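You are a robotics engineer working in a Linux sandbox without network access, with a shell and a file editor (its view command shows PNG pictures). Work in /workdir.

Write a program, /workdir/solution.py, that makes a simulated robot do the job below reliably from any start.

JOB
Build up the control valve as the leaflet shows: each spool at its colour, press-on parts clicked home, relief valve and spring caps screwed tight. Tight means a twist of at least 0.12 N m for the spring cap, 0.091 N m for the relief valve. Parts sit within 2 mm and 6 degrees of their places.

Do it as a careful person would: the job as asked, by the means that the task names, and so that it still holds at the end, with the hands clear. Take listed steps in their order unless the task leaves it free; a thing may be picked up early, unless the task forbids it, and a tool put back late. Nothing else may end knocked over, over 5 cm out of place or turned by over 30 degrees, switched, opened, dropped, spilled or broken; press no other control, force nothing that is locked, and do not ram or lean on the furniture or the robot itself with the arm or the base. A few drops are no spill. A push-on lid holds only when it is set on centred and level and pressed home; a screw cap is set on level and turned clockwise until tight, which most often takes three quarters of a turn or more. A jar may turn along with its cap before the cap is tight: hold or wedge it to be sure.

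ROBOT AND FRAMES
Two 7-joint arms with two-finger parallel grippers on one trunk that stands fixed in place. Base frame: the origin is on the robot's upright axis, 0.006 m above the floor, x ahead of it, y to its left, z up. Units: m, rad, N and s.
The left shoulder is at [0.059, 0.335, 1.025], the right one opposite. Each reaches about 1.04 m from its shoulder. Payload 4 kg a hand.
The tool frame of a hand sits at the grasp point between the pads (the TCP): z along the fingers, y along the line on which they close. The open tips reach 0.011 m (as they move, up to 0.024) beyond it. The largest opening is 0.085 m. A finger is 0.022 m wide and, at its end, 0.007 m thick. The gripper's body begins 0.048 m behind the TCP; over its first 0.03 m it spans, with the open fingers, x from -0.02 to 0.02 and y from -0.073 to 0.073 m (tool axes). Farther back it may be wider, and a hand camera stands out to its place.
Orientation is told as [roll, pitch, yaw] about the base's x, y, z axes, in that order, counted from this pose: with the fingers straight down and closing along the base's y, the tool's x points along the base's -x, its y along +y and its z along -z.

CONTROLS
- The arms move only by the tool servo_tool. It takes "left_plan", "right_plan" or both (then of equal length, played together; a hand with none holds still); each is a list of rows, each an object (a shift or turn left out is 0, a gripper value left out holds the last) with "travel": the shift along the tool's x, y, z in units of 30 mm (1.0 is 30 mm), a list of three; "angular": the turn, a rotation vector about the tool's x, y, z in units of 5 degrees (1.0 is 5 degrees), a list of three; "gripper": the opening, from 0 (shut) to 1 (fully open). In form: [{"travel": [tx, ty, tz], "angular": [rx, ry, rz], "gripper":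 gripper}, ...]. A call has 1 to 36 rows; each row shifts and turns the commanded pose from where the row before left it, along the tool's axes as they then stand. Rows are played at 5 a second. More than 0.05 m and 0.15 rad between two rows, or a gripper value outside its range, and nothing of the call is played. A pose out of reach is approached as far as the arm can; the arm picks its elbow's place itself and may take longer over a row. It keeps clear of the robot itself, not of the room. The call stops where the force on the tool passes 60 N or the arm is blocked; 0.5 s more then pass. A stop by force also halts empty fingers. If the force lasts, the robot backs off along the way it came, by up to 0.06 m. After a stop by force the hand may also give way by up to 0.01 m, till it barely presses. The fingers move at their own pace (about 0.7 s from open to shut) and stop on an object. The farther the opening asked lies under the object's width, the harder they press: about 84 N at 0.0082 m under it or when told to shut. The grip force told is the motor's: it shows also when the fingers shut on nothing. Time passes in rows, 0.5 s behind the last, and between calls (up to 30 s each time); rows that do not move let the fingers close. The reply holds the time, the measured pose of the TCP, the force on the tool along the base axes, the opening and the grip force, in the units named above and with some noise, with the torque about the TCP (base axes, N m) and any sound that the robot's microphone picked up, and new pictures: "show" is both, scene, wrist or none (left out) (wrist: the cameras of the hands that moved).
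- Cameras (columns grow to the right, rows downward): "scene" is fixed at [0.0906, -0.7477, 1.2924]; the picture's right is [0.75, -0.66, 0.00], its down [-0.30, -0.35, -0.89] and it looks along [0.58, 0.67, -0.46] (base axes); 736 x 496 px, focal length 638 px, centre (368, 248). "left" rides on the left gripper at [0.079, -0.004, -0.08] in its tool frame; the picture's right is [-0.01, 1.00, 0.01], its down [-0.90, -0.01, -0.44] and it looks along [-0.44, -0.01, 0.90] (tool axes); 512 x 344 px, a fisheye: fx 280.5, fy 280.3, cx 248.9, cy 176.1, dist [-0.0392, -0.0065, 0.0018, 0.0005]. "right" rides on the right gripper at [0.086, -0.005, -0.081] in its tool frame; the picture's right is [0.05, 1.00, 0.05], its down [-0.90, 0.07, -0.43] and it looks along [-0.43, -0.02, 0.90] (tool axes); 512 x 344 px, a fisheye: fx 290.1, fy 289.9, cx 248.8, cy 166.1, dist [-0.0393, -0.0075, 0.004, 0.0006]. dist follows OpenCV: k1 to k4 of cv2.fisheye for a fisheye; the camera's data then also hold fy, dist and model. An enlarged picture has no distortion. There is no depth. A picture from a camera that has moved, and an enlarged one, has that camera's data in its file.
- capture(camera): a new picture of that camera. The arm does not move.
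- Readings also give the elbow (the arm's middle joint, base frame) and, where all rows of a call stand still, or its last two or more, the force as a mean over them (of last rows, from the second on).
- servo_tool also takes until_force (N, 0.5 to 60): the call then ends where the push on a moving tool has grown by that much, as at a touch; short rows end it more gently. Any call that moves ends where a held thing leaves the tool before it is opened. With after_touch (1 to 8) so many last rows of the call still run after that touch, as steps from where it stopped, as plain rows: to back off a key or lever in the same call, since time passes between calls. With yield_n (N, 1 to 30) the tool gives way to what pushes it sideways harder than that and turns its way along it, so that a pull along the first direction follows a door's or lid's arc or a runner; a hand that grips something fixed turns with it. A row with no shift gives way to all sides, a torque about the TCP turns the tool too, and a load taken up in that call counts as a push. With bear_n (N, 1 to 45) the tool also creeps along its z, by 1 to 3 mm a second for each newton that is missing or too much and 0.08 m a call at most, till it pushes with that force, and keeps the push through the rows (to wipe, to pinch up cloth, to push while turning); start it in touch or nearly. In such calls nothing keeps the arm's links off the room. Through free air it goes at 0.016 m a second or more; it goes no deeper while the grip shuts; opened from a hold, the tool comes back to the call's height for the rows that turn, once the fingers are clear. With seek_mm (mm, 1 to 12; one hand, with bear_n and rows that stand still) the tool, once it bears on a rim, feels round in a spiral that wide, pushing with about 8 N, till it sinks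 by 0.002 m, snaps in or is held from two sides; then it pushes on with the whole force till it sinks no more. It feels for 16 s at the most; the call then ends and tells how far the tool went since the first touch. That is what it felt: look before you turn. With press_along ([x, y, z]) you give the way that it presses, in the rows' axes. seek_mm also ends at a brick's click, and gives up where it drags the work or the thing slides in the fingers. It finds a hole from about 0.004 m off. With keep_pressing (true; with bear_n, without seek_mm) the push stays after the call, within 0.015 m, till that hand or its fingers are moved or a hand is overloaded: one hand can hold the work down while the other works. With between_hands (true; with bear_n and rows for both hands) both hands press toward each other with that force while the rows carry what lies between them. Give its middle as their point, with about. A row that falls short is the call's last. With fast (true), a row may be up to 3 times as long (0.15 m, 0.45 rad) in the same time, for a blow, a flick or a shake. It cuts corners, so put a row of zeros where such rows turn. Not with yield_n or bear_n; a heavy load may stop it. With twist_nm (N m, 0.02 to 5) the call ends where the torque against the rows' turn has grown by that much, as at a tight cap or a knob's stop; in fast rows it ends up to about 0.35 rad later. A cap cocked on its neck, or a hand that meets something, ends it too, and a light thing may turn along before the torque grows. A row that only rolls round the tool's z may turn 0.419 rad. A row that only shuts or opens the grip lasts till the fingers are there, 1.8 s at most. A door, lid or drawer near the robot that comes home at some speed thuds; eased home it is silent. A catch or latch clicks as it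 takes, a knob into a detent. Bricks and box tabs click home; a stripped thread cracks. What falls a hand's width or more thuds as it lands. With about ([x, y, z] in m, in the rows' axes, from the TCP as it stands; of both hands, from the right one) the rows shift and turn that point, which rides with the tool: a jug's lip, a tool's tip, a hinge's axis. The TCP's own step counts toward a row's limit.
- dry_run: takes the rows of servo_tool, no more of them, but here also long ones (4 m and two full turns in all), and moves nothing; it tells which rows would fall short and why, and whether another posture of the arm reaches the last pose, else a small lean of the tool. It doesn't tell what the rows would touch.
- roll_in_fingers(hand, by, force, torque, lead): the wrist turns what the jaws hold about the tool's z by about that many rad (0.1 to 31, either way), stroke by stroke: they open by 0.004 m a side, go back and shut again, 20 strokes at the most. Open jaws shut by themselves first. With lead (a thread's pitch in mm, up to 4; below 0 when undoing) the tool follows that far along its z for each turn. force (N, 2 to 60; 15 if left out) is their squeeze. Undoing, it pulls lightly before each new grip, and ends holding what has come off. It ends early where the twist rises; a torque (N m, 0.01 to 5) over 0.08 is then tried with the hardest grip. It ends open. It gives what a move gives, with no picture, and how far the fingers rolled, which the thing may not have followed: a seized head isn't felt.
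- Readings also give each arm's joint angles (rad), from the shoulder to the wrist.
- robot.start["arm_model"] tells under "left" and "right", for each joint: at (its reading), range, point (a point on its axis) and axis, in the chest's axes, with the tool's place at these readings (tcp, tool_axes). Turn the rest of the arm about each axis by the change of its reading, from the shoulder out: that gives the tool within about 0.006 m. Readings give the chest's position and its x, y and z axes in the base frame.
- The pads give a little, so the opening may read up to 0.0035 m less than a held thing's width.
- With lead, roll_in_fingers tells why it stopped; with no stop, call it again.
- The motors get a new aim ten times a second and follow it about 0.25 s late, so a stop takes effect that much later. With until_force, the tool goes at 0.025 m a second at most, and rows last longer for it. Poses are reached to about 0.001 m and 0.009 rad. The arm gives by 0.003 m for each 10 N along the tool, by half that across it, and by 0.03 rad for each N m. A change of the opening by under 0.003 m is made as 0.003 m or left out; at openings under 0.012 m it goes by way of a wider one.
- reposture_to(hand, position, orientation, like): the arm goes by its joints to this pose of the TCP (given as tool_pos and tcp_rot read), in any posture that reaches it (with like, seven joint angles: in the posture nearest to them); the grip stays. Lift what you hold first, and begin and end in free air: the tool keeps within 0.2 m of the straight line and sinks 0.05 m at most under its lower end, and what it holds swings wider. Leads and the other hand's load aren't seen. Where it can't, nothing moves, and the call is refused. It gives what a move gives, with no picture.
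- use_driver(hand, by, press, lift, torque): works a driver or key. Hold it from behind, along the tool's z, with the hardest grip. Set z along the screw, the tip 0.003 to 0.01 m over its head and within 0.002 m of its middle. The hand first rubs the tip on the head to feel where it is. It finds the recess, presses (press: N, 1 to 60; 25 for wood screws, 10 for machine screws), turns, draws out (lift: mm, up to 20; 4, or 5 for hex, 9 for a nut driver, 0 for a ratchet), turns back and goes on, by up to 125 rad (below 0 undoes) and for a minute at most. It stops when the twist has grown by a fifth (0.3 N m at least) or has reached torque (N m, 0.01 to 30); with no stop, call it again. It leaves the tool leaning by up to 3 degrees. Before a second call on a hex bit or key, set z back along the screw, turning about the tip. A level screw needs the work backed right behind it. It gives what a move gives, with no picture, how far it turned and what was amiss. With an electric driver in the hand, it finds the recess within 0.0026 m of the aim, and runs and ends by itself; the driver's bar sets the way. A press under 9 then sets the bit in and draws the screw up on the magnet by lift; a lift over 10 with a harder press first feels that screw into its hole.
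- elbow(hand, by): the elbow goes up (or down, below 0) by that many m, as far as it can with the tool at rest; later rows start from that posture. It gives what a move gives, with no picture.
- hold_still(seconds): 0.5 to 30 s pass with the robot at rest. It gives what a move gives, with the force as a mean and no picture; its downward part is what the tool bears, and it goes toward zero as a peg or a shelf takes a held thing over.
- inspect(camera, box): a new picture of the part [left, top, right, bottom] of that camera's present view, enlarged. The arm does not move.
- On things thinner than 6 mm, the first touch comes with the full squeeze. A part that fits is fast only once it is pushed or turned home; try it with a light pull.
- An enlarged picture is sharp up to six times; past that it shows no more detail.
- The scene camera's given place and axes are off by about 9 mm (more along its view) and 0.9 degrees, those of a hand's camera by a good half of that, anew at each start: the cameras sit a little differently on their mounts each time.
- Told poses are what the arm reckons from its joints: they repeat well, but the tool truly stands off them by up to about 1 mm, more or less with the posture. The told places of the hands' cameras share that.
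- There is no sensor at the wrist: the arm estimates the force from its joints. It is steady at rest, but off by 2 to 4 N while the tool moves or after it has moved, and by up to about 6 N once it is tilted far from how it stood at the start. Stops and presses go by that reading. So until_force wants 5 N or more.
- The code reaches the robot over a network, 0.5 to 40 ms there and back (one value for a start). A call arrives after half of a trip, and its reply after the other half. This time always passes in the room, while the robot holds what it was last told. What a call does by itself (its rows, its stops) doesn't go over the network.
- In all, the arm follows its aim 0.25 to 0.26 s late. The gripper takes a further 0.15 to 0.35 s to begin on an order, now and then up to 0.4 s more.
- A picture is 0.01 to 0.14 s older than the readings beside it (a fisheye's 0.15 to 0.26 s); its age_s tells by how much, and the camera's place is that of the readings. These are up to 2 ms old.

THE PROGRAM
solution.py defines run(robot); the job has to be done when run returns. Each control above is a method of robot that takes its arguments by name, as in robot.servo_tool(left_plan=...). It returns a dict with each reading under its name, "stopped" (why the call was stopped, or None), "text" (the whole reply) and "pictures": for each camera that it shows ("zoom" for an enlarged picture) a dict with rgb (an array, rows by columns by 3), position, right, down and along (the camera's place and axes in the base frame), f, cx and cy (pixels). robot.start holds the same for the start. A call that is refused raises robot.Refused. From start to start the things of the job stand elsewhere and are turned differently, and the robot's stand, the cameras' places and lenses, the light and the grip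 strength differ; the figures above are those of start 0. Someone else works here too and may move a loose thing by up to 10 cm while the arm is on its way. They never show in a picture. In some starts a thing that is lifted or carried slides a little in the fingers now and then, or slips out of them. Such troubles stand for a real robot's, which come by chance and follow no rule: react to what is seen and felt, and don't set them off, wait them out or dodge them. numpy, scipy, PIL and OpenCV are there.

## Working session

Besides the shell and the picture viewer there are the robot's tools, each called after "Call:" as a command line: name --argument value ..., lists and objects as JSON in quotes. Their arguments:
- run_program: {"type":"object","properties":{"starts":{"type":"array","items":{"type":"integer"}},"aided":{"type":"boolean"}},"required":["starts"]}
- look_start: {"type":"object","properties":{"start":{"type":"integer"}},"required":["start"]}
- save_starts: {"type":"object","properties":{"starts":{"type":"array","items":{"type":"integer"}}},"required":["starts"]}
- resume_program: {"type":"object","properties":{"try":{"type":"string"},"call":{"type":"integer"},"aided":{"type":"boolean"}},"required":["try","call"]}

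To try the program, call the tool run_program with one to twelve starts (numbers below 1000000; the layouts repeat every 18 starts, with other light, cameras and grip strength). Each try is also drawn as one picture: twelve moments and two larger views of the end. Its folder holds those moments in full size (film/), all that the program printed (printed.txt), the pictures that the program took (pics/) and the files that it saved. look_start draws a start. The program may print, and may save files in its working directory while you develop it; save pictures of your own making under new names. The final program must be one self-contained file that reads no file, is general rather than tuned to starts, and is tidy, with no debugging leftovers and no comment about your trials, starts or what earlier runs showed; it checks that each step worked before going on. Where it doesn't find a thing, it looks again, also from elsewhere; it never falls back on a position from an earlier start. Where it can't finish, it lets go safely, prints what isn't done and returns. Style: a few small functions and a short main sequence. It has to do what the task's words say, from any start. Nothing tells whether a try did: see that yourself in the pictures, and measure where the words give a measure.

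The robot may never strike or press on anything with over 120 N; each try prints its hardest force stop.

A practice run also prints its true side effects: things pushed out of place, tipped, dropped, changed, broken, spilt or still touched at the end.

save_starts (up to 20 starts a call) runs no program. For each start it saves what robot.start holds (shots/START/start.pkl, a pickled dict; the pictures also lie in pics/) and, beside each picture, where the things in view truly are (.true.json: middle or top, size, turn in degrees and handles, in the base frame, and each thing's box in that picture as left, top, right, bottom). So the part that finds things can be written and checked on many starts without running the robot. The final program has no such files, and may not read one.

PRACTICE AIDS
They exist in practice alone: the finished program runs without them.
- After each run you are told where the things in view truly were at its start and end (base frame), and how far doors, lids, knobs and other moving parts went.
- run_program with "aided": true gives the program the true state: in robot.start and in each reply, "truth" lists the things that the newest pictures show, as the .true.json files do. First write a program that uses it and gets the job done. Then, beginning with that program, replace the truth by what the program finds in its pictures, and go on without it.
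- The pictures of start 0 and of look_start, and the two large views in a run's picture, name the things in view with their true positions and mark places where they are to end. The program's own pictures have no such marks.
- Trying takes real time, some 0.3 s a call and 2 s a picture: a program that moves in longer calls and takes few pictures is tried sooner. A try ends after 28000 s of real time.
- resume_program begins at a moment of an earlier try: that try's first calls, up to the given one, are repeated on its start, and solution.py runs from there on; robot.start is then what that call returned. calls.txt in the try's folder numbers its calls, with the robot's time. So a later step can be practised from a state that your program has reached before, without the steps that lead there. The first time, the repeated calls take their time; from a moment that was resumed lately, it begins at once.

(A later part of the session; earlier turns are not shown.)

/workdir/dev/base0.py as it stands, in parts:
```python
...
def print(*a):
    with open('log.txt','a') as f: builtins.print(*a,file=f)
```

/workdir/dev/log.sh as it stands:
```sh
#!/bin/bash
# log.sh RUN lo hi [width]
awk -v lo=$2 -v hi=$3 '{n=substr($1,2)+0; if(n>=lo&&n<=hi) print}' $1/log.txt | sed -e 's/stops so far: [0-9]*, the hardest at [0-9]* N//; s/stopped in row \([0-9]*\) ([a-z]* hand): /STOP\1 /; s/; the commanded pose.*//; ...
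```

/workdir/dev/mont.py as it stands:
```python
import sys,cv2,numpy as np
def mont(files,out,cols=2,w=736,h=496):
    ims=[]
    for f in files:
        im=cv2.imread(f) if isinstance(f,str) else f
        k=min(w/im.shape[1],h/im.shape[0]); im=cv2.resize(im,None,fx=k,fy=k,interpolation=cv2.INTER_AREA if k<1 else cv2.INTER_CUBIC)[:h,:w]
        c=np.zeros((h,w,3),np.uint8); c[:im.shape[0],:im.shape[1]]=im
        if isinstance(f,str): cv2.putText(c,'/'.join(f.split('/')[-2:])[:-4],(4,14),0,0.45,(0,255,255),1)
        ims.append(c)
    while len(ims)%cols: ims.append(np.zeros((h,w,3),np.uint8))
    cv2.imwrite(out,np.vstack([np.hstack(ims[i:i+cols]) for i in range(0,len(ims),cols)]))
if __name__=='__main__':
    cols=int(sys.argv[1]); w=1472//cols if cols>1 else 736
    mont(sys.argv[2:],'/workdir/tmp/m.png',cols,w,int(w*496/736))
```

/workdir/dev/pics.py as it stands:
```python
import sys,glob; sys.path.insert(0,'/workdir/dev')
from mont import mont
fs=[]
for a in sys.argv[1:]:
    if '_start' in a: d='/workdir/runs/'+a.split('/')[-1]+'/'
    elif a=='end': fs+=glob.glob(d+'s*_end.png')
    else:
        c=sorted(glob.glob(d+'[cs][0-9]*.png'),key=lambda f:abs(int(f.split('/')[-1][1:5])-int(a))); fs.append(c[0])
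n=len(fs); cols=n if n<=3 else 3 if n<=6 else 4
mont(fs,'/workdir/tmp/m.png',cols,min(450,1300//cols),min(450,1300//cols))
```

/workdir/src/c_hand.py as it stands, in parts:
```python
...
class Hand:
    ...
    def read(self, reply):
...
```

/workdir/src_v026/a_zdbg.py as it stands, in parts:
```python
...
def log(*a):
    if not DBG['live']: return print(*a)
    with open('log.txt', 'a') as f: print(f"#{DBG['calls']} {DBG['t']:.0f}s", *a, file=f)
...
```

```bash
cd /workdir && cat > tmp/t31.py <<'E'
import glob,re
for f in sorted(glob.glob('/workdir/runs/0[23]*/log.txt')):
    L=open(f).read().split('\n'); prev=None
    for i,l in enumerate(L):
        if ' MOVE ' in l:
            m=re.findall(r'\| \[\s*([-\d.]+)\s+([-\d.]+)\s+([-\d.]+)\s*\] ax \[\s*([-\d.]+)\s+([-\d.]+)\s+([-\d.]+)\s*\] yaw \S+ tilt (\S+)',l)
            if len(m)==2: cur=(l.split('|')[0],m)
        if 'set down' in l and float(cur[1][1][2])<0.79: prev=(cur,l)
        if prev and (' seen ' in l or 'TROUBLE' in l):
            print(f.split('/')[-2],prev[0][0][:70],'axz',prev[0][1][1][5],'tilt',prev[0][1][1][6],'|',prev[1].split('down')[1],'|',re.sub(r'\s+',' ',l)[:60]); prev=None
E
python3 tmp/t31.py; python3 dev/pics.py 032_start87 566 568 575 581; cat runs/032_start87/printed.txt | tail -5
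```

```text
024_start4 #526 1115s MOVE spring cap right cost 9.2 lean -95 hc 0.0  axz 0. tilt -5 |  -0.2 True | #541 1150s seen [-1.125 -0.75 0. ] [-1. -0.0076 0. ] ('blue-
024_start4 #616 1319s MOVE spring cap right cost 7.1 lean 50 hc 0.0  axz 1. tilt 50 |  0.1 True | #652 1393s seen [1.5 0.125 0. ] [ 0.9982 -0.0605 0. ] ('blue
024_start4 #652 1393s MOVE spring cap right cost 7.1 lean 50 hc 0.0  axz 1. tilt 50 |  -0.2 True | #688 1466s seen [1.25 0. 0. ] [ 0.9979 -0.0642 0. ] ('blue-c
024_start4 #688 1466s MOVE spring cap right cost 7.1 lean 50 hc 0.0  axz 1. tilt 50 |  -0.1 True | #723 1537s seen [ 1.5 -0.125 0. ] [ 0.9974 -0.0718 0. ] ('bl
024_start4 #723 1537s MOVE spring cap right cost 7.1 lean 50 hc 0.0  axz 1. tilt 50 |  -0.3 True | #758 1609s seen [ 1.125 -0.25 0. ] [ 0.9975 -0.0701 0. ] ('b
024_start4 #758 1609s MOVE spring cap right cost 7.1 lean 50 hc 0.0  axz 1. tilt 50 |  -0.1 True | #793 1681s seen [ 1.375 -0.125 0. ] [ 0.997 -0.0776 0. ] ('b
024_start4 #793 1681s MOVE spring cap right cost 7.1 lean 50 hc 0.0  axz 1. tilt 50 |  -0.3 True | #809 1721s seen [-0.5 -0.25 0. ] [0. 0. 1.] ('relief valve',
025_start0 #460 979s MOVE spring cap right cost 9.4 lean 95 hc 0.0  axz 0. tilt 5 |  0.4 True | #473 1006s seen [3.375 0.75 0. ] [ 0.0044 -1. 0. ] ('spring 
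025_start0 #524 1121s MOVE spring cap right cost 15.1 lean 20 hc 2.0  axz 0. tilt 20 |  1.9 True | #539 1155s seen [ 0.125 -3.375 0. ] [-1. -0.0088 0. ] ('blue
026_start13 #404 814s MOVE spring cap right cost 7.8 lean 60 hc 0.0  axz 1. tilt 60 |  0.2 True | #418 842s seen [1.125 0.5 0. ] [0. 0. 1.] ('port plug', [0.5
026_start13 #517 1064s MOVE spring cap right cost 9.2 lean -95 hc 0.0  axz 0. tilt -5 |  1.4 True | #530 1091s seen [0. 0.25 0. ] [0.0039 1. 0. ] ('red-collared
026_start13 #582 1212s MOVE spring cap right cost 9.1 lean -90 hc 0.0  axz 0. tilt 0 |  0.8 True | #595 1236s seen [-2.875 0.5 0. ] [0.0079 1. 0. ] ('red-colla
026_start14 #488 986s MOVE spring cap right cost 9.2 lean 90 hc 0.0  axz 0. tilt 0 |  -0.1 True | #501 1016s seen [4. 0.625 0. ] [-0.0043 1. 0. ] ('red-collar
026_start15 #928 1628s MOVE spring cap right cost 9.4 lean 95 hc 0.0  axz 0. tilt 5 |  0.1 True | #942 1662s seen [-2.125 -2.625 0. ] [-0.7071 0.7071 0. ] ('r
026_start16 #432 884s MOVE spring cap right cost 7.5 lean 55 hc 0.0  axz 1. tilt 55 |  -1.1 True | #446 912s seen [0.5 0. 0. ] [0. 0. 1.] ('relief valve', [0.6
026_start16 #518 1059s MOVE spring cap right cost 9.9 lean 95 hc 0.0  axz 0. tilt 5 |  0.3 True | #531 1091s seen [1.75 3.375 0. ] [-0.7071 0.7071 0. ] ('reli
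026_start3 #478 979s MOVE spring cap right cost 7.3 lean 50 hc 0.0  axz 1. tilt 50 |  -0.3 True | #492 1004s seen [ 0. -0.75 0. ] [0. 0. 1.] ('blue-collared s
026_start9 #381 758s MOVE spring cap right cost 9.2 lean 95 hc 0.0  axz 0. tilt 5 |  0.5 True | #394 790s seen [3.125 1.625 0. ] [-0.7071 0.7071 0. ] ('port
026_start9 #448 917s MOVE spring cap right cost 10.1 lean -70 hc 0.0  axz 0. tilt 20 |  0.5 True | #461 941s seen [-4.25 -0.375 0. ] [-0.0085 1. 0. ] ('red-col
026_start9 #511 1056s MOVE spring cap right cost 13.0 lean -105 hc 0.0  axz 0. tilt -15 |  0.6 True | #526 1092s seen [ 2.875 -2.75 0. ] [-1. -0.0042 0. ] ('red-c
028_start54 #444 961s MOVE spring cap right cost 9.4 lean 95 hc 0.0  axz 0. tilt 5 |  -0.1 True | #457 989s seen [-2.875 0.125 0. ] [-0. -1. 0.] ('spring cap'
028_start54 #514 1140s MOVE spring cap right cost 15.1 lean 20 hc 2.0  axz 0. tilt 20 |  0.2 True | #529 1175s seen [-0.625 -4.5 0. ] [-1. -0.0044 0. ] ('blue-c
028_start55 #509 1141s MOVE spring cap right cost 9.2 lean 90 hc 0.0  axz 0. tilt 0 |  0.2 True | #522 1168s seen [4.375 0.5 0. ] [-0. -1. 0.] ('blue-collared
028_start56 #401 868s MOVE spring cap right cost 9.1 lean -90 hc 0.0  axz 0. tilt 0 |  0.1 True | #416 901s seen [-0.375 -2.625 0. ] [-1. -0.004 0. ] ('blue-c
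028_start56 #472 1049s MOVE spring cap right cost 9.6 lean -95 hc 0.0  axz 0. tilt -5 |  0.5 True | #487 1085s seen [ 0.375 -2.875 0. ] [-1. -0.004 0. ] ('blue-
028_start56 #542 1229s MOVE spring cap left cost 16.9 lean -5 hc 2.0  axz 0. tilt -5 |  0.3 True | #557 1268s seen [-0.375 3.75 0. ] [-1. 0. 0.] ('relief valve
028_start58 #484 1067s MOVE spring cap right cost 7.1 lean 50 hc 0.0  axz 1. tilt 50 |  -0.9 True | #500 1105s seen [-1.25 -0.625 0. ] [0. 0. 1.] ('relief valve
028_start60 #489 1070s MOVE spring cap right cost 11.2 lean 50 hc 0.0  axz 1. tilt 50 |  0.5 True | #503 1095s seen [1.25 0.375 0. ] [0. 0. 1.] ('red-collared s
028_start61 #448 937s MOVE spring cap right cost 9.1 lean 90 hc 0.0  axz 0. tilt 0 |  0.2 True | #461 968s seen [2.875 2.375 0. ] [-0.7071 0.7071 0. ] ('port
028_start61 #513 1109s MOVE spring cap right cost 9.0 lean -95 hc 0.0  axz 0. tilt -5 |  0.2 True | #528 1142s seen [-0.125 3.25 0. ] [-1. 0. 0.] ('blue-collare
028_start64 #404 832s MOVE spring cap right cost 7.1 lean 50 hc 0.0  axz 1. tilt 50 |  -0.5 True | #418 858s seen [ 0.375 -0.375 0. ] [0. 0. 1.] ('red-collared
028_start64 #469 984s MOVE spring cap right cost 9.2 lean 95 hc 0.0  axz 0. tilt 5 |  -0.0 True | #482 1012s seen [-3.125 0.125 0. ] [0. 1. 0.] ('red-collared
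028_start64 #534 1146s MOVE spring cap right cost 9.1 lean 90 hc 0.0  axz 0. tilt 0 |  0.0 True | #547 1175s seen [-4. 0.75 0. ] [0.0042 1. 0. ] ('red-collare
028_start65 #433 937s MOVE spring cap right cost 9.3 lean 95 hc 0.0  axz 0. tilt 5 |  0.6 True | #446 966s seen [ 0.25 -1.375 0. ] [ 0.0115 -0.9999 0. ] ('sp
028_start65 #523 1158s MOVE spring cap right cost 13.1 lean -130 hc 0.0  axz 0. tilt -40 |  0.7 True | #537 1186s seen [ 3.25 -0.75 0. ] [-0. -1. 0.] ('red-collare
028_start66 #338 669s MOVE spring cap right cost 9.5 lean 95 hc 0.0  axz 0. tilt 5 |  0.4 True | #351 698s seen [-2.875 -0.125 0. ] [-0.0085 -1. 0. ] ('blue-
028_start66 #394 804s MOVE spring cap right cost 10.0 lean -75 hc 0.0  axz 0. tilt 15 |  0.1 True | #407 828s seen [-2.375 -2.25 0. ] [-0.7071 0.7071 0. ] ('por
028_start66 #451 944s MOVE spring cap right cost 16.5 lean 40 hc 2.0  axz 0. tilt 40 |  0.7 True | #465 979s seen [ 0.75 -4. 0. ] [-0.9999 0.0169 0. ] ('relief
028_start71 #425 919s MOVE spring cap right cost 9.5 lean -100 hc 0.0  axz 0. tilt -10 |  -0.2 True | #438 942s seen [-3.75 -1. 0. ] [-0.0039 1. 0. ] ('red-collar
028_start71 #494 1098s MOVE spring cap right cost 14.0 lean -20 hc 2.0  axz 0. tilt -20 |  0.7 True | #507 1128s seen [ 2.75 -0.625 0. ] [ 0.0039 -1. 0. ] ('red-c
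032_start59 #478 1039s MOVE spring cap right cost 13.8 lean 10 hc 2.0  axz 0. tilt 10 |  17.6 True | #519 1157s seen [ 0. -0.375 0. ] [ 0.1845 -0.9828 0. ] ('red
032_start59 #519 1157s MOVE spring cap left cost 11.4 lean 120 hc 0.0  axz 0. tilt 30 |  0.9 True | #535 1194s seen [-1.125 -0.875 0. ] [-0. -1. 0.] ('red-colla
032_start62 #125 260s MOVE relief valve left cost 12.2 lean -90 hc 0.0  axz 0. tilt 0 |  1.3 True | #138 283s seen [-0.5 0. 0. ] [-0.7045 0.7097 0. ] ('relief v
032_start62 #539 1163s MOVE spring cap right cost 11.5 lean -120 hc 0.0  axz 0. tilt -30 |  -0.1 True | #555 1204s seen [ 1.375 -2.875 0. ] [-0.9999 -0.0117 0. ] ('
032_start71 #438 941s MOVE spring cap right cost 9.5 lean -100 hc 0.0  axz 0. tilt -10 |  0.2 True | #451 965s seen [-2.75 -1.5 0. ] [-0.0077 1. 0. ] ('red-colla
032_start71 #508 1122s MOVE spring cap right cost 14.0 lean -20 hc 2.0  axz 0. tilt -20 |  -0.1 True | #521 1151s seen [ 2.75 -0.125 0. ] [ 0.0039 -1. 0. ] ('red-c
032_start75 #135 303s MOVE port plug right cost 10.3 lean 90 hc 0.0  axz 0. tilt 0 |  0.1 True | #150 341s seen [ 0.625 -1.5 0. ] [-0.0107 0.9999 0. ] ('port
032_start75 #373 873s MOVE spool left cost 11.3 lean -90 hc 0.0  axz 0. tilt 0 |  -0.0 True | #388 908s seen [ 0.5 -4.375 0. ] [-0.9995 0.0318 0. ] ('blue
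032_start75 #644 1504s MOVE spring cap right cost 7.3 lean 50 hc 0.0  axz 1. tilt 50 |  0.0 True | #658 1531s seen [-0.25 -0.5 0. ] [0. 0. 1.] ('blue-collared 
032_start81 #260 538s MOVE spool left cost 12.4 lean -95 hc 0.3  axz 0. tilt -5 |  0.2 True | #276 572s seen [ 0. -0.25 0. ] [-0.9996 0.0295 0. ] ('red-co
032_start85 #461 956s MOVE spring cap right cost 7.8 lean 60 hc 0.0  axz 1. tilt 60 |  0.3 True | #475 984s seen [ 0.625 -0.375 0. ] [0. 0. 1.] ('port plug', 
032_start85 #526 1114s MOVE spring cap right cost 9.2 lean -90 hc 0.0  axz 0. tilt 0 |  0.2 True | #539 1140s seen [-3.625 -0.625 0. ] [0. 1. 0.] ('red-collare
032_start86 #317 684s MOVE spool right cost 11.8 lean -90 hc 0.0  axz 0. tilt 0 |  -0.1 True | #330 708s seen [0.625 0.625 0. ] [-0.002 -1. 0. ] ('red-coll
032_start86 #644 1410s MOVE spring cap right cost 9.2 lean 90 hc 0.0  axz 0. tilt 0 |  1.1 True | #658 1441s seen [-3. -1.625 0. ] [0.0085 1. 0. ] ('red-colla
032_start87 #184 419s MOVE tamper cap right cost 9.2 lean 50 hc 1.1  axz 1. tilt 50 |  0.8 True | #198 446s seen [0. 0.375 0. ] [0. 0. 1.] ('tamper cap', [0.4
032_start87 #335 728s MOVE spool right cost 12.5 lean -95 hc 0.0  axz 0. tilt -5 |  0.2 True | #349 752s seen [1.125 1.25 0. ] [-0.7215 -0.6925 0. ] ('red-
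032_start87 #549 1196s MOVE spring cap right cost 14.2 lean 20 hc 2.0  axz 0. tilt 20 |  0.3 True | #562 1229s TROUBLE spring cap it is no longer where it was
032_start88 #106 227s MOVE port plug right cost 11.2 lean -95 hc 0.0  axz 0. tilt -5 |  -1.0 True | #119 258s seen [-3.125 -2.75 0. ] [-0.7374 -0.6755 0. ] ('po
                 ~~~~~~~~~^^^^^^^^^^
  File "solution.py", line 1363, in feel
    if self.clicks() < clicks and hand.place[2] > place[2] - 0.003:
       ^^^^^^^^^^^^^^^^^^^^^^
TypeError: '<' not supported between instances of 'int' and 'tuple'
```

View /workdir/tmp/m.png

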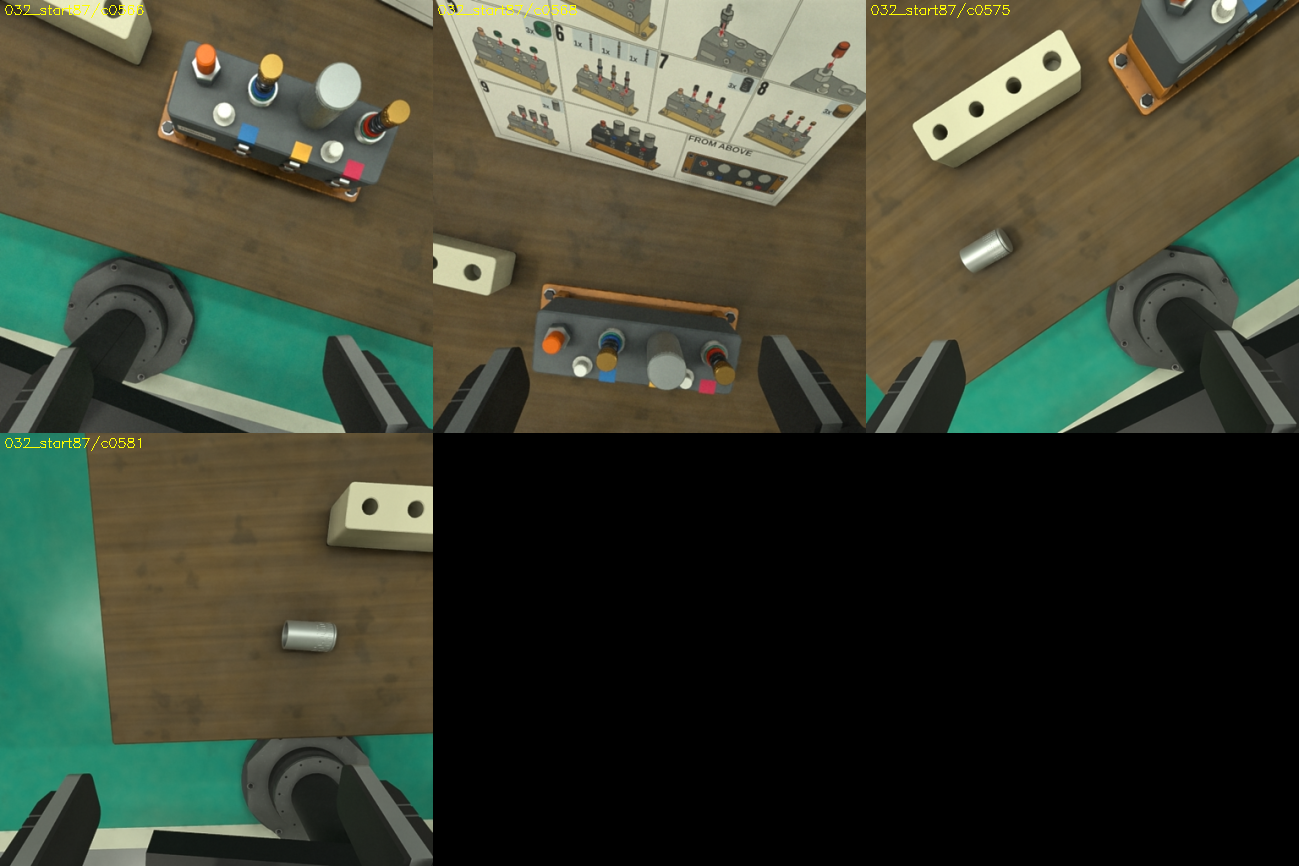

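```bash
cd /workdir && grep -n 'HEARD\]\|BENCH\|spring cap 0\|make room\|stopped on\|TEST' runs/032_start87/log.txt | grep -v 'heard: snap' | cut -c1-220; bash dev/log.sh runs/032_start87 220 228 300;  bash dev/log.sh runs/032_start87 304 313 300; ls runs/032_start87/film; python3 dev/pics.py 032_start87 318 320 322 570 572 549
```

```text
23:#54 116s identify [ 0.58  -0.528] 1 | spring cap 0 0.81 | spring cap 0 0.79 | spring cap 1 0.58
28:#54 116s identify [ 0.654 -0.032] 3 | spring 1 0.72 | spring 0 0.54 | spring cap 0 0.30
29:#54 116s identify [ 0.696 -0.28 ] 4 | spring cap 0 0.76 | spring cap 0 0.76 | spring cap 1 0.38
31:#54 116s identify [ 0.748 -0.432] 3 | spring cap 0 0.82 | spring cap 0 0.75 | spring cap -1 0.48
34:#54 116s identify [1.04  0.446] 1 | spring cap 0 0.55 | spring cap 1 0.49 | spring cap 0 0.49
39:#54 116s BENCH [2, 1, 1, 3, 3, 3, 3, 3] [('spring cap', array([ 0.2, -1. ,  0. ])), ('spring cap', array([-0.6,  0.8,  0. ])), ('spring cap', array([ 0.1, -1. ,  0. ]))]
109:#161 358s TROUBLE tamper cap TEST let go
119:#181 400s identify [ 0.576 -0.524] 1 | spring cap 0 0.81 | spring cap 0 0.78 | spring cap -1 0.64
123:#181 400s identify [ 0.654 -0.032] 3 | spring 1 0.73 | spring 0 0.53 | spring cap 0 0.32
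124:#181 400s identify [ 0.698 -0.28 ] 3 | spring cap 0 0.78 | spring cap 0 0.76 | spring cap 1 0.43
126:#181 400s identify [ 0.75  -0.432] 3 | spring cap 0 0.73 | spring cap 0 0.67 | spring cap -1 0.47
129:#181 400s identify [1.022 0.442] 1 | spring cap 0 0.43 | spring cap 0 0.41 | spring 0 0.38
134:#181 400s BENCH [0, 0, 1, 3, 3, 3, 3, 3] [('tamper cap', array([-0.5,  0.9,  0. ])), ('spring cap', array([-0.6,  0.8,  0. ])), ('spring cap', array([ 0.1, -1. ,  0. ])), ('spring cap', array([ 0.2, -1. ,  0. ]))]
175:#226 499s TROUBLE seal the right arm was stopped on its way
184:#246 539s identify [ 0.574 -0.524] 2 | spring cap 0 0.80 | spring cap 0 0.77 | spring cap 1 0.50
189:#246 539s identify [ 0.696 -0.28 ] 4 | spring cap 0 0.75 | spring cap 0 0.74 | spring cap 1 0.39
191:#246 539s identify [ 0.748 -0.432] 3 | spring cap 0 0.82 | spring cap 0 0.76 | spring cap 1 0.40
194:#246 539s identify [1.046 0.45 ] 1 | spring cap 1 0.51 | spring cap 0 0.50 | spring cap 0 0.49
199:#246 539s BENCH [0, 0, 0, 3, 3, 3, 3, 3] [('spring cap', array([ 0.2, -1. ,  0. ])), ('spring cap', array([-0.6,  0.8,  0. ])), ('spring cap', array([ 0.1, -1. ,  0. ]))]
257:#312 670s [HEARD] heard: thud, thud right ['right_plan']
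258:#312 670s TROUBLE red spool TEST let go
269:#332 709s identify [ 0.696 -0.28 ] 4 | spring cap 0 0.76 | spring cap 0 0.73 | spring cap -1 0.37
271:#332 709s identify [ 0.786 -0.458] 2 | spool 0 0.50 | spool 0 0.47 | spring cap 0 0.32
274:#332 709s identify [ 0.864 -0.404] 2 | spring cap 0 0.76 | spring cap 0 0.68 | spring cap -1 0.56
276:#332 709s identify [1.052 0.446] 1 | spring cap 0 0.52 | spring cap 0 0.46 | spring cap 1 0.46
278:#332 709s identify [1.052 0.446] 1 | spring cap 0 0.52 | spring cap 0 0.46 | spring cap 1 0.46
280:#332 709s identify [1.052 0.446] 1 | spring cap 0 0.52 | spring cap 0 0.46 | spring cap 1 0.46
281:#332 709s BENCH [0, 0, 0, 0, 3, 3, 3, 2] [('spool', array([ 0.2, -1. ,  0. ])), ('spring cap', array([ 0.2, -1. ,  0. ])), ('spring cap', array([ 0.1, -1. ,  0. ]))]
425:#497 1062s identify [ 0.6944 -0.2805] 1 | spring cap 0 0.83 | spring cap 0 0.67 | spring cap 1 0.35
450:#549 1196s identify [ 0.8619 -0.4005] 1 | spring cap 0 0.80 | spring cap 0 0.69 | spring cap 1 0.35
469:#582 1270s identify [0.498 0.254] 4 | spring cap 0 0.79 | spring cap 0 0.75 | spring cap 1 0.47
470:#582 1270s identify [ 0.99  -0.504] 1 | spring cap 0 0.43 | spring cap 0 0.42
471:#582 1270s identify [1.018 0.444] 1 | spring cap 0 0.37 | spring cap 0 0.33
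472:#582 1270s identify [ 0.99  -0.504] 1 | spring cap 0 0.43 | spring cap 0 0.42
473:#582 1270s identify [1.018 0.444] 1 | spring cap 0 0.37 | spring cap 0 0.33
474:#582 1270s identify [ 0.99  -0.504] 1 | spring cap 0 0.43 | spring cap 0 0.42
475:#582 1270s identify [1.018 0.444] 1 | spring cap 0 0.37 | spring cap 0 0.33
476:#582 1270s BENCH [0, 0, 0, 0, 0, 0, 0, 1] [('spring cap', array([-0., -1.,  0.]))]
#221 489s [lower 0.7635] r p=[0.5009 -0.49 0.7631] a=[3.66 0.003 0.001] F=[1.8 -1. 0.9] Tz=0.26 w=0.0401 gf=0.1
#222 491s [gripped 0.0240 off [0.7229 0. -0.3747]] r p=[0.5013 -0.4905 0.7637] a=[3.66 0.003 0.001] F=[0.7 -1.6 0.9] Tz=0.02 w=0.0221 gf=0.8
#223 491s gripped in hand [0.7594 -0.5741 0.0017] 0.34 w 0.0221 ('spool seal', [0.502, -0.491, 0.741], [0.735, 0.746], 0, -83.0) [0.5019 -0.4901 0.7412]
#224 495s [SLIP] r p=[0.4884 -0.2186 0.7936] a=[4.703 0.946 -0.011] F=[-0.8 0.1 1.7] Tz=-0.03 w=0.0207 gf=0.0
#225 497s TROUBLE seal it slipped out of the fingers
#226 499s [follow miss 423.8] r p=[0.5089 -0.5593 0.818 ] a=[5.721 0.955 -0.015] F=[-0.7 0.4 0.9] Tz=-0.11 w=0.018 gf=0.0
#226 499s TROUBLE seal the right arm was stopped on its way
#304 653s slot red 0.47 0.29 [-0.0002 0.0004] [0.0015 -0.0045]
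#304 653s seen [-0.25 0.375 0. ] [0. 0. 1.] ('red-collared spool', [0.645, 0.112, 0.807], [0.74, 0.874], 0, -24.0)
#304 653s MOVE spool right cost 0.8 lean 10 hc 0.0 | [0.645 0.112 0.807] ax [0. 0. 1.] yaw 3.67 tilt 10 c 0.5 fall 0 open 16 | [0.63 -0.24 0.826] ax [0. 0. 1.] yaw 3.67 tilt 10 c 0.3 fall 0 open 16
#306 657s [lower 0.8712] r p=[0.6418 0.1097 0.8702] a=[3.666 0.088 -0.151] F=[0.2 -0.2 0.3] Tz=0.23 w=0.0279 gf=0.0
#307 659s [gripped 0.0120 off [1.1662 -0. -0.8299]] r p=[0.6423 0.1109 0.8705] a=[3.666 0.088 -0.151] F=[1.8 -0.2 0.5] Tz=0.14 w=0.0119 gf=43.4
#308 659s gripped in hand [-0.8858 0.0571 -0.1566] 0.28 w 0.0119 ('red-collared spool', [0.645, 0.112, 0.807], [0.74, 0.874], 0, -24.0) [0.6456 0.1128 0.8071]
#312 670s [HEARD] heard: thud, thud right ['right_plan']
#312 670s TROUBLE red spool TEST let go
00_0s.png
01_43s.png
02_90s.png
03_135s.png
04_195s.png
05_285s.png
06_440s.png
07_616s.png
08_768s.png
09_901s.png
10_1111s.png
11_1282s.png
```

View /workdir/tmp/m.png

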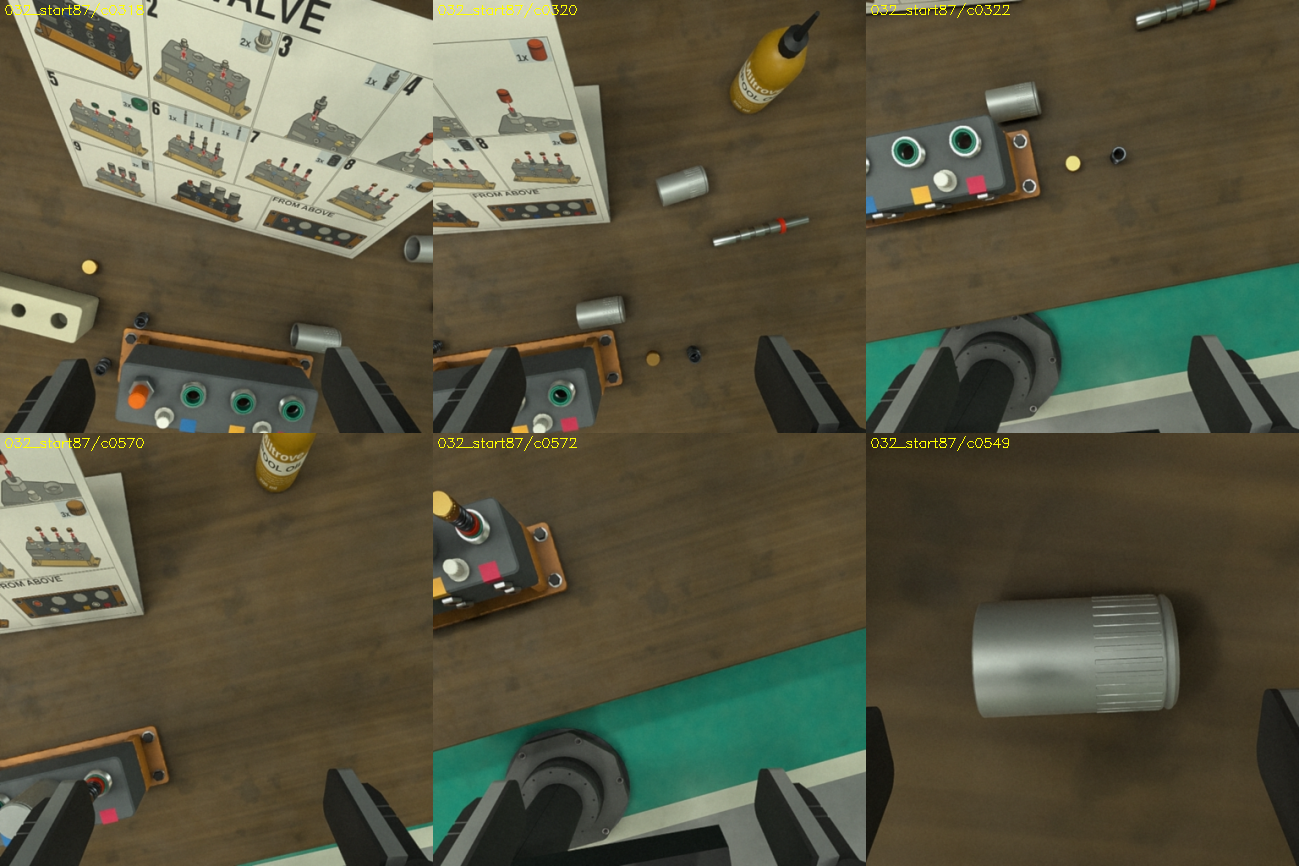

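```bash
cd /workdir && cat > tmp/t32.py <<'E'
import glob,re
for f in sorted(glob.glob('/workdir/runs/03*/log.txt')+glob.glob('/workdir/runs/02[89]*/log.txt')):
    L=open(f).read().split('\n'); kind=None; out=[]
    for i,l in enumerate(L):
        if '=====' in l: kind=l.split('===== ')[1]
        if kind=='seal':
            m=re.search(r'\[(gripped (\S+)|SLIP).* w=(\S+) gf=(\S+)',l)
            if m:
                if m[2]: w0=float(m[2]); n=0
                out.append(f"{'|' if m[2] else 'SLIP'} {(w0-float(m[3]))*1000:.1f}/{m[4]}")
            if 'set down' in l:
                m=re.search(r'w=(\S+) gf=(\S+)',L[i-1]); out.append(f"-> {(w0-float(m[1]))*1000:.1f}/{m[2]} d{l.split()[4]}")
            if 'TROUBLE' in l: out.append('!!'+l[-22:])
    print(f.split('/')[-2],*out)
E
python3 tmp/t32.py;  bash dev/log.sh runs/032_start62 229 234 300; grep -n 'identify.*| seal' runs/032_start62/log.txt runs/032_start85/log.txt runs/032_start87/log.txt| cut -c1-110
```

```text
028_start54 | 3.7/2.0 -> 0.6/21.4 d-0.9 | 3.7/2.1 -> 0.2/23.4 d-1.3 | 3.7/2.5 -> -0.1/26.6 d-3.0
028_start55 | 2.7/1.8 -> 0.8/7.1 d-2.5 | 2.7/1.4 -> -0.5/10.2 d-0.9 | 4.4/3.0 -> 0.3/10.1 d-1.9
028_start56 | 2.7/1.7 -> -0.1/14.3 d-2.3 | 2.7/1.9 -> -0.1/14.1 d-2.9 | 3.2/1.6 -> 0.4/13.7 d-2.6
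028_start58 | 3.0/3.5 -> 0.2/18.7 d-1.5 | 2.6/3.4 -> 0.6/20.6 d-2.6 | 3.0/3.3 -> 0.2/18.5 d-2.3
028_start59
028_start60 | 3.4/2.2 -> 0.1/17.5 d-2.7 | 3.1/2.6 -> 0.6/16.4 d-0.3 | 3.4/2.2 -> 0.1/18.1 d-2.2
028_start61 | 3.7/2.2 -> -0.3/26.3 d-0.6 | 4.8/5.5 -> 0.3/60.2 d-3.3 | 5.4/5.2 !!rs did not close on it | 3.1/1.9 -> 0.3/21.0 d-2.2
028_start62 | 4.7/3.3 -> 0.3/13.7 d-2.7 | 2.6/1.2 -> 4.0/0.1 d-2.3 !!LE seal it is not home !!LE seal it is not home !!LE seal it is not home !!LE seal it is not home !!LE seal it is not home !!LE seal it is not home
028_start64 | 4.1/0.0 !!rs did not close on it | 3.0/2.8 -> 0.1/16.4 d-2.3 | 3.3/3.1 -> -0.3/20.0 d-1.6 | 3.3/2.9 -> 0.1/18.5 d-2.2
028_start65 | 3.1/3.0 -> -0.1/20.7 d-3.0 | 3.1/3.1 -> 0.3/16.6 d-2.6 | 3.1/3.3 -> 0.3/26.4 d-1.2
028_start66 | 3.1/2.4 -> -0.1/18.2 d-2.4 | 3.1/2.7 -> -0.1/18.0 d-2.5 | 3.1/2.2 -> -0.1/18.3 d-3.3
028_start71 | 5.0/3.4 -> 1.0/22.5 d-2.6 | 2.8/2.4 -> -0.3/20.4 d-3.2 | 2.8/2.5 -> -0.3/21.3 d-2.7
029_start71
030_start71
032_start59 | 3.3/1.5 -> 0.5/11.9 d-2.2 | 3.3/2.0 -> 0.5/12.7 d-2.2 | 3.3/2.1 -> -0.3/15.0 d-3.4
032_start62 | 3.1/1.7 -> 0.3/8.5 d-3.4 | 4.0/0.1 !!rs did not close on it | 3.1/1.8 -> -0.1/0.7 d-2.1 | 3.1/1.8 -> 0.3/11.2 d-3.9
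032_start71 | 3.3/2.6 -> 1.0/14.9 d-3.0 | 5.0/4.7 -> 0.1/25.7 d-2.0 | 3.3/2.3 -> -0.3/20.5 d-2.2
032_start72
032_start75 | 4.3/4.9 -> -0.5/19.2 d0.4 | 3.1/1.9 -> -0.2/14.2 d-2.6 | 3.5/2.7 -> 0.2/15.6 d-0.1
032_start81 | 3.5/2.3 -> -0.4/35.8 d-1.6 | 3.5/1.8 -> 0.3/23.3 d-2.4 | 3.5/1.5 -> 0.3/31.8 d-2.7
032_start85 | 3.6/0.1 !!rs did not close on it | 2.8/2.9 -> 0.0/18.3 d-2.1 | 2.8/3.1 -> 0.0/19.3 d-2.6 | 2.8/2.6 -> 0.0/18.5 d-1.0
032_start86 | 3.5/1.4 -> 0.3/19.2 d-1.8 | 3.5/1.7 -> 0.3/19.3 d-3.0 | 3.5/2.1 -> -0.1/22.6 d-3.2
032_start87 | 1.9/0.8 SLIP 3.3/0.0 !!ped out of the fingers !!was stopped on its way | 3.6/1.5 -> -0.1/17.9 d-2.6 | 5.0/2.8 -> -0.1/22.0 d-1.7 | 5.3/3.2 -> 0.5/21.6 d-3.8
032_start88
#230 490s identify [0.5196 0.2203] 1 | seal 1 0.75 | seal 0 0.42
#230 490s seen [1.375 0.75 0. ] [0. 0. 1.] ('spool seal', [0.521, 0.221, 0.739], [0.734, 0.744], 0, 71.0)
#230 490s MOVE seal right cost 0.5 lean 5 hc 0.0 | [0.521 0.221 0.739] ax [0. 0. 1.] yaw 3.93 tilt 5 c 0.3 fall 0 open 16 | [0.617 -0.103 0.856] ax [0. 0. 1.] yaw 3.93 tilt 5 c 0.1 fall 0 open 16
#232 495s [lower 0.7627] r p=[0.5191 0.2188 0.7628] a=[3.929 0.058 -0.064] F=[0.2 -0.1 0.6] Tz=0.07 w=0.0407 gf=0.0
#233 496s [gripped 0.0247 off [1.1132 -0. 0.1788]] r p=[0.5196 0.2192 0.762 ] a=[3.929 0.059 -0.064] F=[-0.5 0. 0.7] Tz=0.03 w=0.0207 gf=0.1
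#234 497s TROUBLE seal the fingers did not close on it
runs/032_start62/log.txt:19:#54 108s identify [ 0.44 -0.18] 2 | seal 1 0.78 | seal 0 0.45
runs/032_start62/log.txt:24:#54 108s identify [0.518 0.22 ] 4 | seal 1 0.73 | seal 0 0.44
runs/032_start62/log.txt:29:#54 108s identify [ 0.61  -0.246] 4 | seal 1 0.76 | seal 0 0.43
runs/032_start62/log.txt:89:#122 242s identify [ 0.44 -0.18] 3 | seal 1 0.75 | seal 0 0.41
runs/032_start62/log.txt:93:#122 242s identify [0.52 0.22] 5 | seal 1 0.73 | seal 0 0.45
runs/032_start62/log.txt:97:#122 242s identify [ 0.61  -0.246] 4 | seal 1 0.76 | seal 0 0.43
runs/032_start62/log.txt:161:#210 456s identify [ 0.4411 -0.1792] 1 | seal 1 0.77 | seal 0 0.39
runs/032_start62/log.txt:180:#230 490s identify [0.5196 0.2203] 1 | seal 1 0.75 | seal 0 0.42
runs/032_start62/log.txt:193:#254 540s identify [0.478 0.152] 4 | seal 1 0.68 | seal 0 0.44
runs/032_start62/log.txt:198:#254 540s identify [ 0.612 -0.246] 4 | seal 1 0.74 | seal 0 0.43
runs/032_start62/log.txt:210:#257 555s identify [0.4781 0.1514] 1 | seal 1 0.75 | seal 0 0.40
runs/032_start62/log.txt:229:#277 591s identify [ 0.6111 -0.2452] 1 | seal 1 0.76 | seal 0 0.42
runs/032_start85/log.txt:20:#54 110s identify [ 0.408 -0.436] 2 | seal 1 0.65 | seal 0 0.41
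runs/032_start85/log.txt:21:#54 110s identify [ 0.406 -0.138] 3 | seal 1 0.77 | seal 0 0.47
runs/032_start85/log.txt:32:#54 110s identify [0.71  0.356] 4 | seal 1 0.80 | seal 0 0.45
runs/032_start85/log.txt:89:#123 247s identify [ 0.408 -0.436] 1 | seal 1 0.72 | seal 0 0.46
runs/032_start85/log.txt:90:#123 247s identify [ 0.406 -0.138] 2 | seal 1 0.78 | seal 0 0.46
runs/032_start85/log.txt:99:#123 247s identify [0.71  0.358] 4 | seal 1 0.81 | seal 0 0.42
runs/032_start85/log.txt:157:#203 446s identify [ 0.407  -0.1385] 1 | seal 1 0.77 | seal 0 0.40
runs/032_start85/log.txt:168:#227 494s identify [ 0.376 -0.208] 2 | seal 1 0.78 | seal 0 0.49
runs/032_start85/log.txt:170:#227 494s identify [ 0.408 -0.434] 1 | seal 1 0.77 | seal 0 0.46
runs/032_start85/log.txt:179:#227 494s identify [0.71  0.356] 3 | seal 1 0.81 | seal 0 0.46
runs/032_start85/log.txt:191:#230 506s identify [ 0.4089 -0.4344] 1 | seal 1 0.76 | seal 0 0.40
runs/032_start85/log.txt:208:#249 540s identify [ 0.3756 -0.208 ] 1 | seal 1 0.77 | seal 0 0.47
runs/032_start85/log.txt:224:#269 576s identify [0.7095 0.3569] 1 | seal 1 0.75 | seal 0 0.42
runs/032_start87/log.txt:20:#54 116s identify [ 0.502 -0.492] 2 | seal 1 0.82 | seal 0 0.52
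runs/032_start87/log.txt:21:#54 116s identify [ 0.51 -0.29] 4 | seal 1 0.77 | seal 0 0.47
runs/032_start87/log.txt:32:#54 116s identify [ 0.752 -0.26 ] 4 | seal 1 0.80 | seal 0 0.45
runs/032_start87/log.txt:117:#181 400s identify [ 0.502 -0.492] 2 | seal 1 0.80 | seal 0 0.45
runs/032_start87/log.txt:118:#181 400s identify [ 0.51 -0.29] 4 | seal 1 0.81 | seal 0 0.46
runs/032_start87/log.txt:127:#181 400s identify [ 0.752 -0.26 ] 4 | seal 1 0.78 | seal 0 0.43
runs/032_start87/log.txt:166:#218 482s identify [ 0.5024 -0.4909] 1 | seal 1 0.78 | seal 0 0.40
runs/032_start87/log.txt:182:#246 539s identify [ 0.474 -0.462] 3 | seal 1 0.80 | seal 0 0.45
runs/032_start87/log.txt:183:#246 539s identify [ 0.494 -0.208] 4 | seal 1 0.80 | seal 0 0.47
runs/032_start87/log.txt:192:#246 539s identify [ 0.752 -0.26 ] 4 | seal 1 0.81 | seal 0 0.44
runs/032_start87/log.txt:201:#249 552s identify [ 0.4749 -0.4624] 1 | seal 1 0.79 | seal 0 0.39
runs/032_start87/log.txt:217:#267 584s identify [ 0.4946 -0.207 ] 1 | seal 1 0.78 | seal 0 0.46
runs/032_start87/log.txt:235:#286 618s identify [ 0.752  -0.2599] 1 | seal 1 0.75 | seal 0 0.41
```

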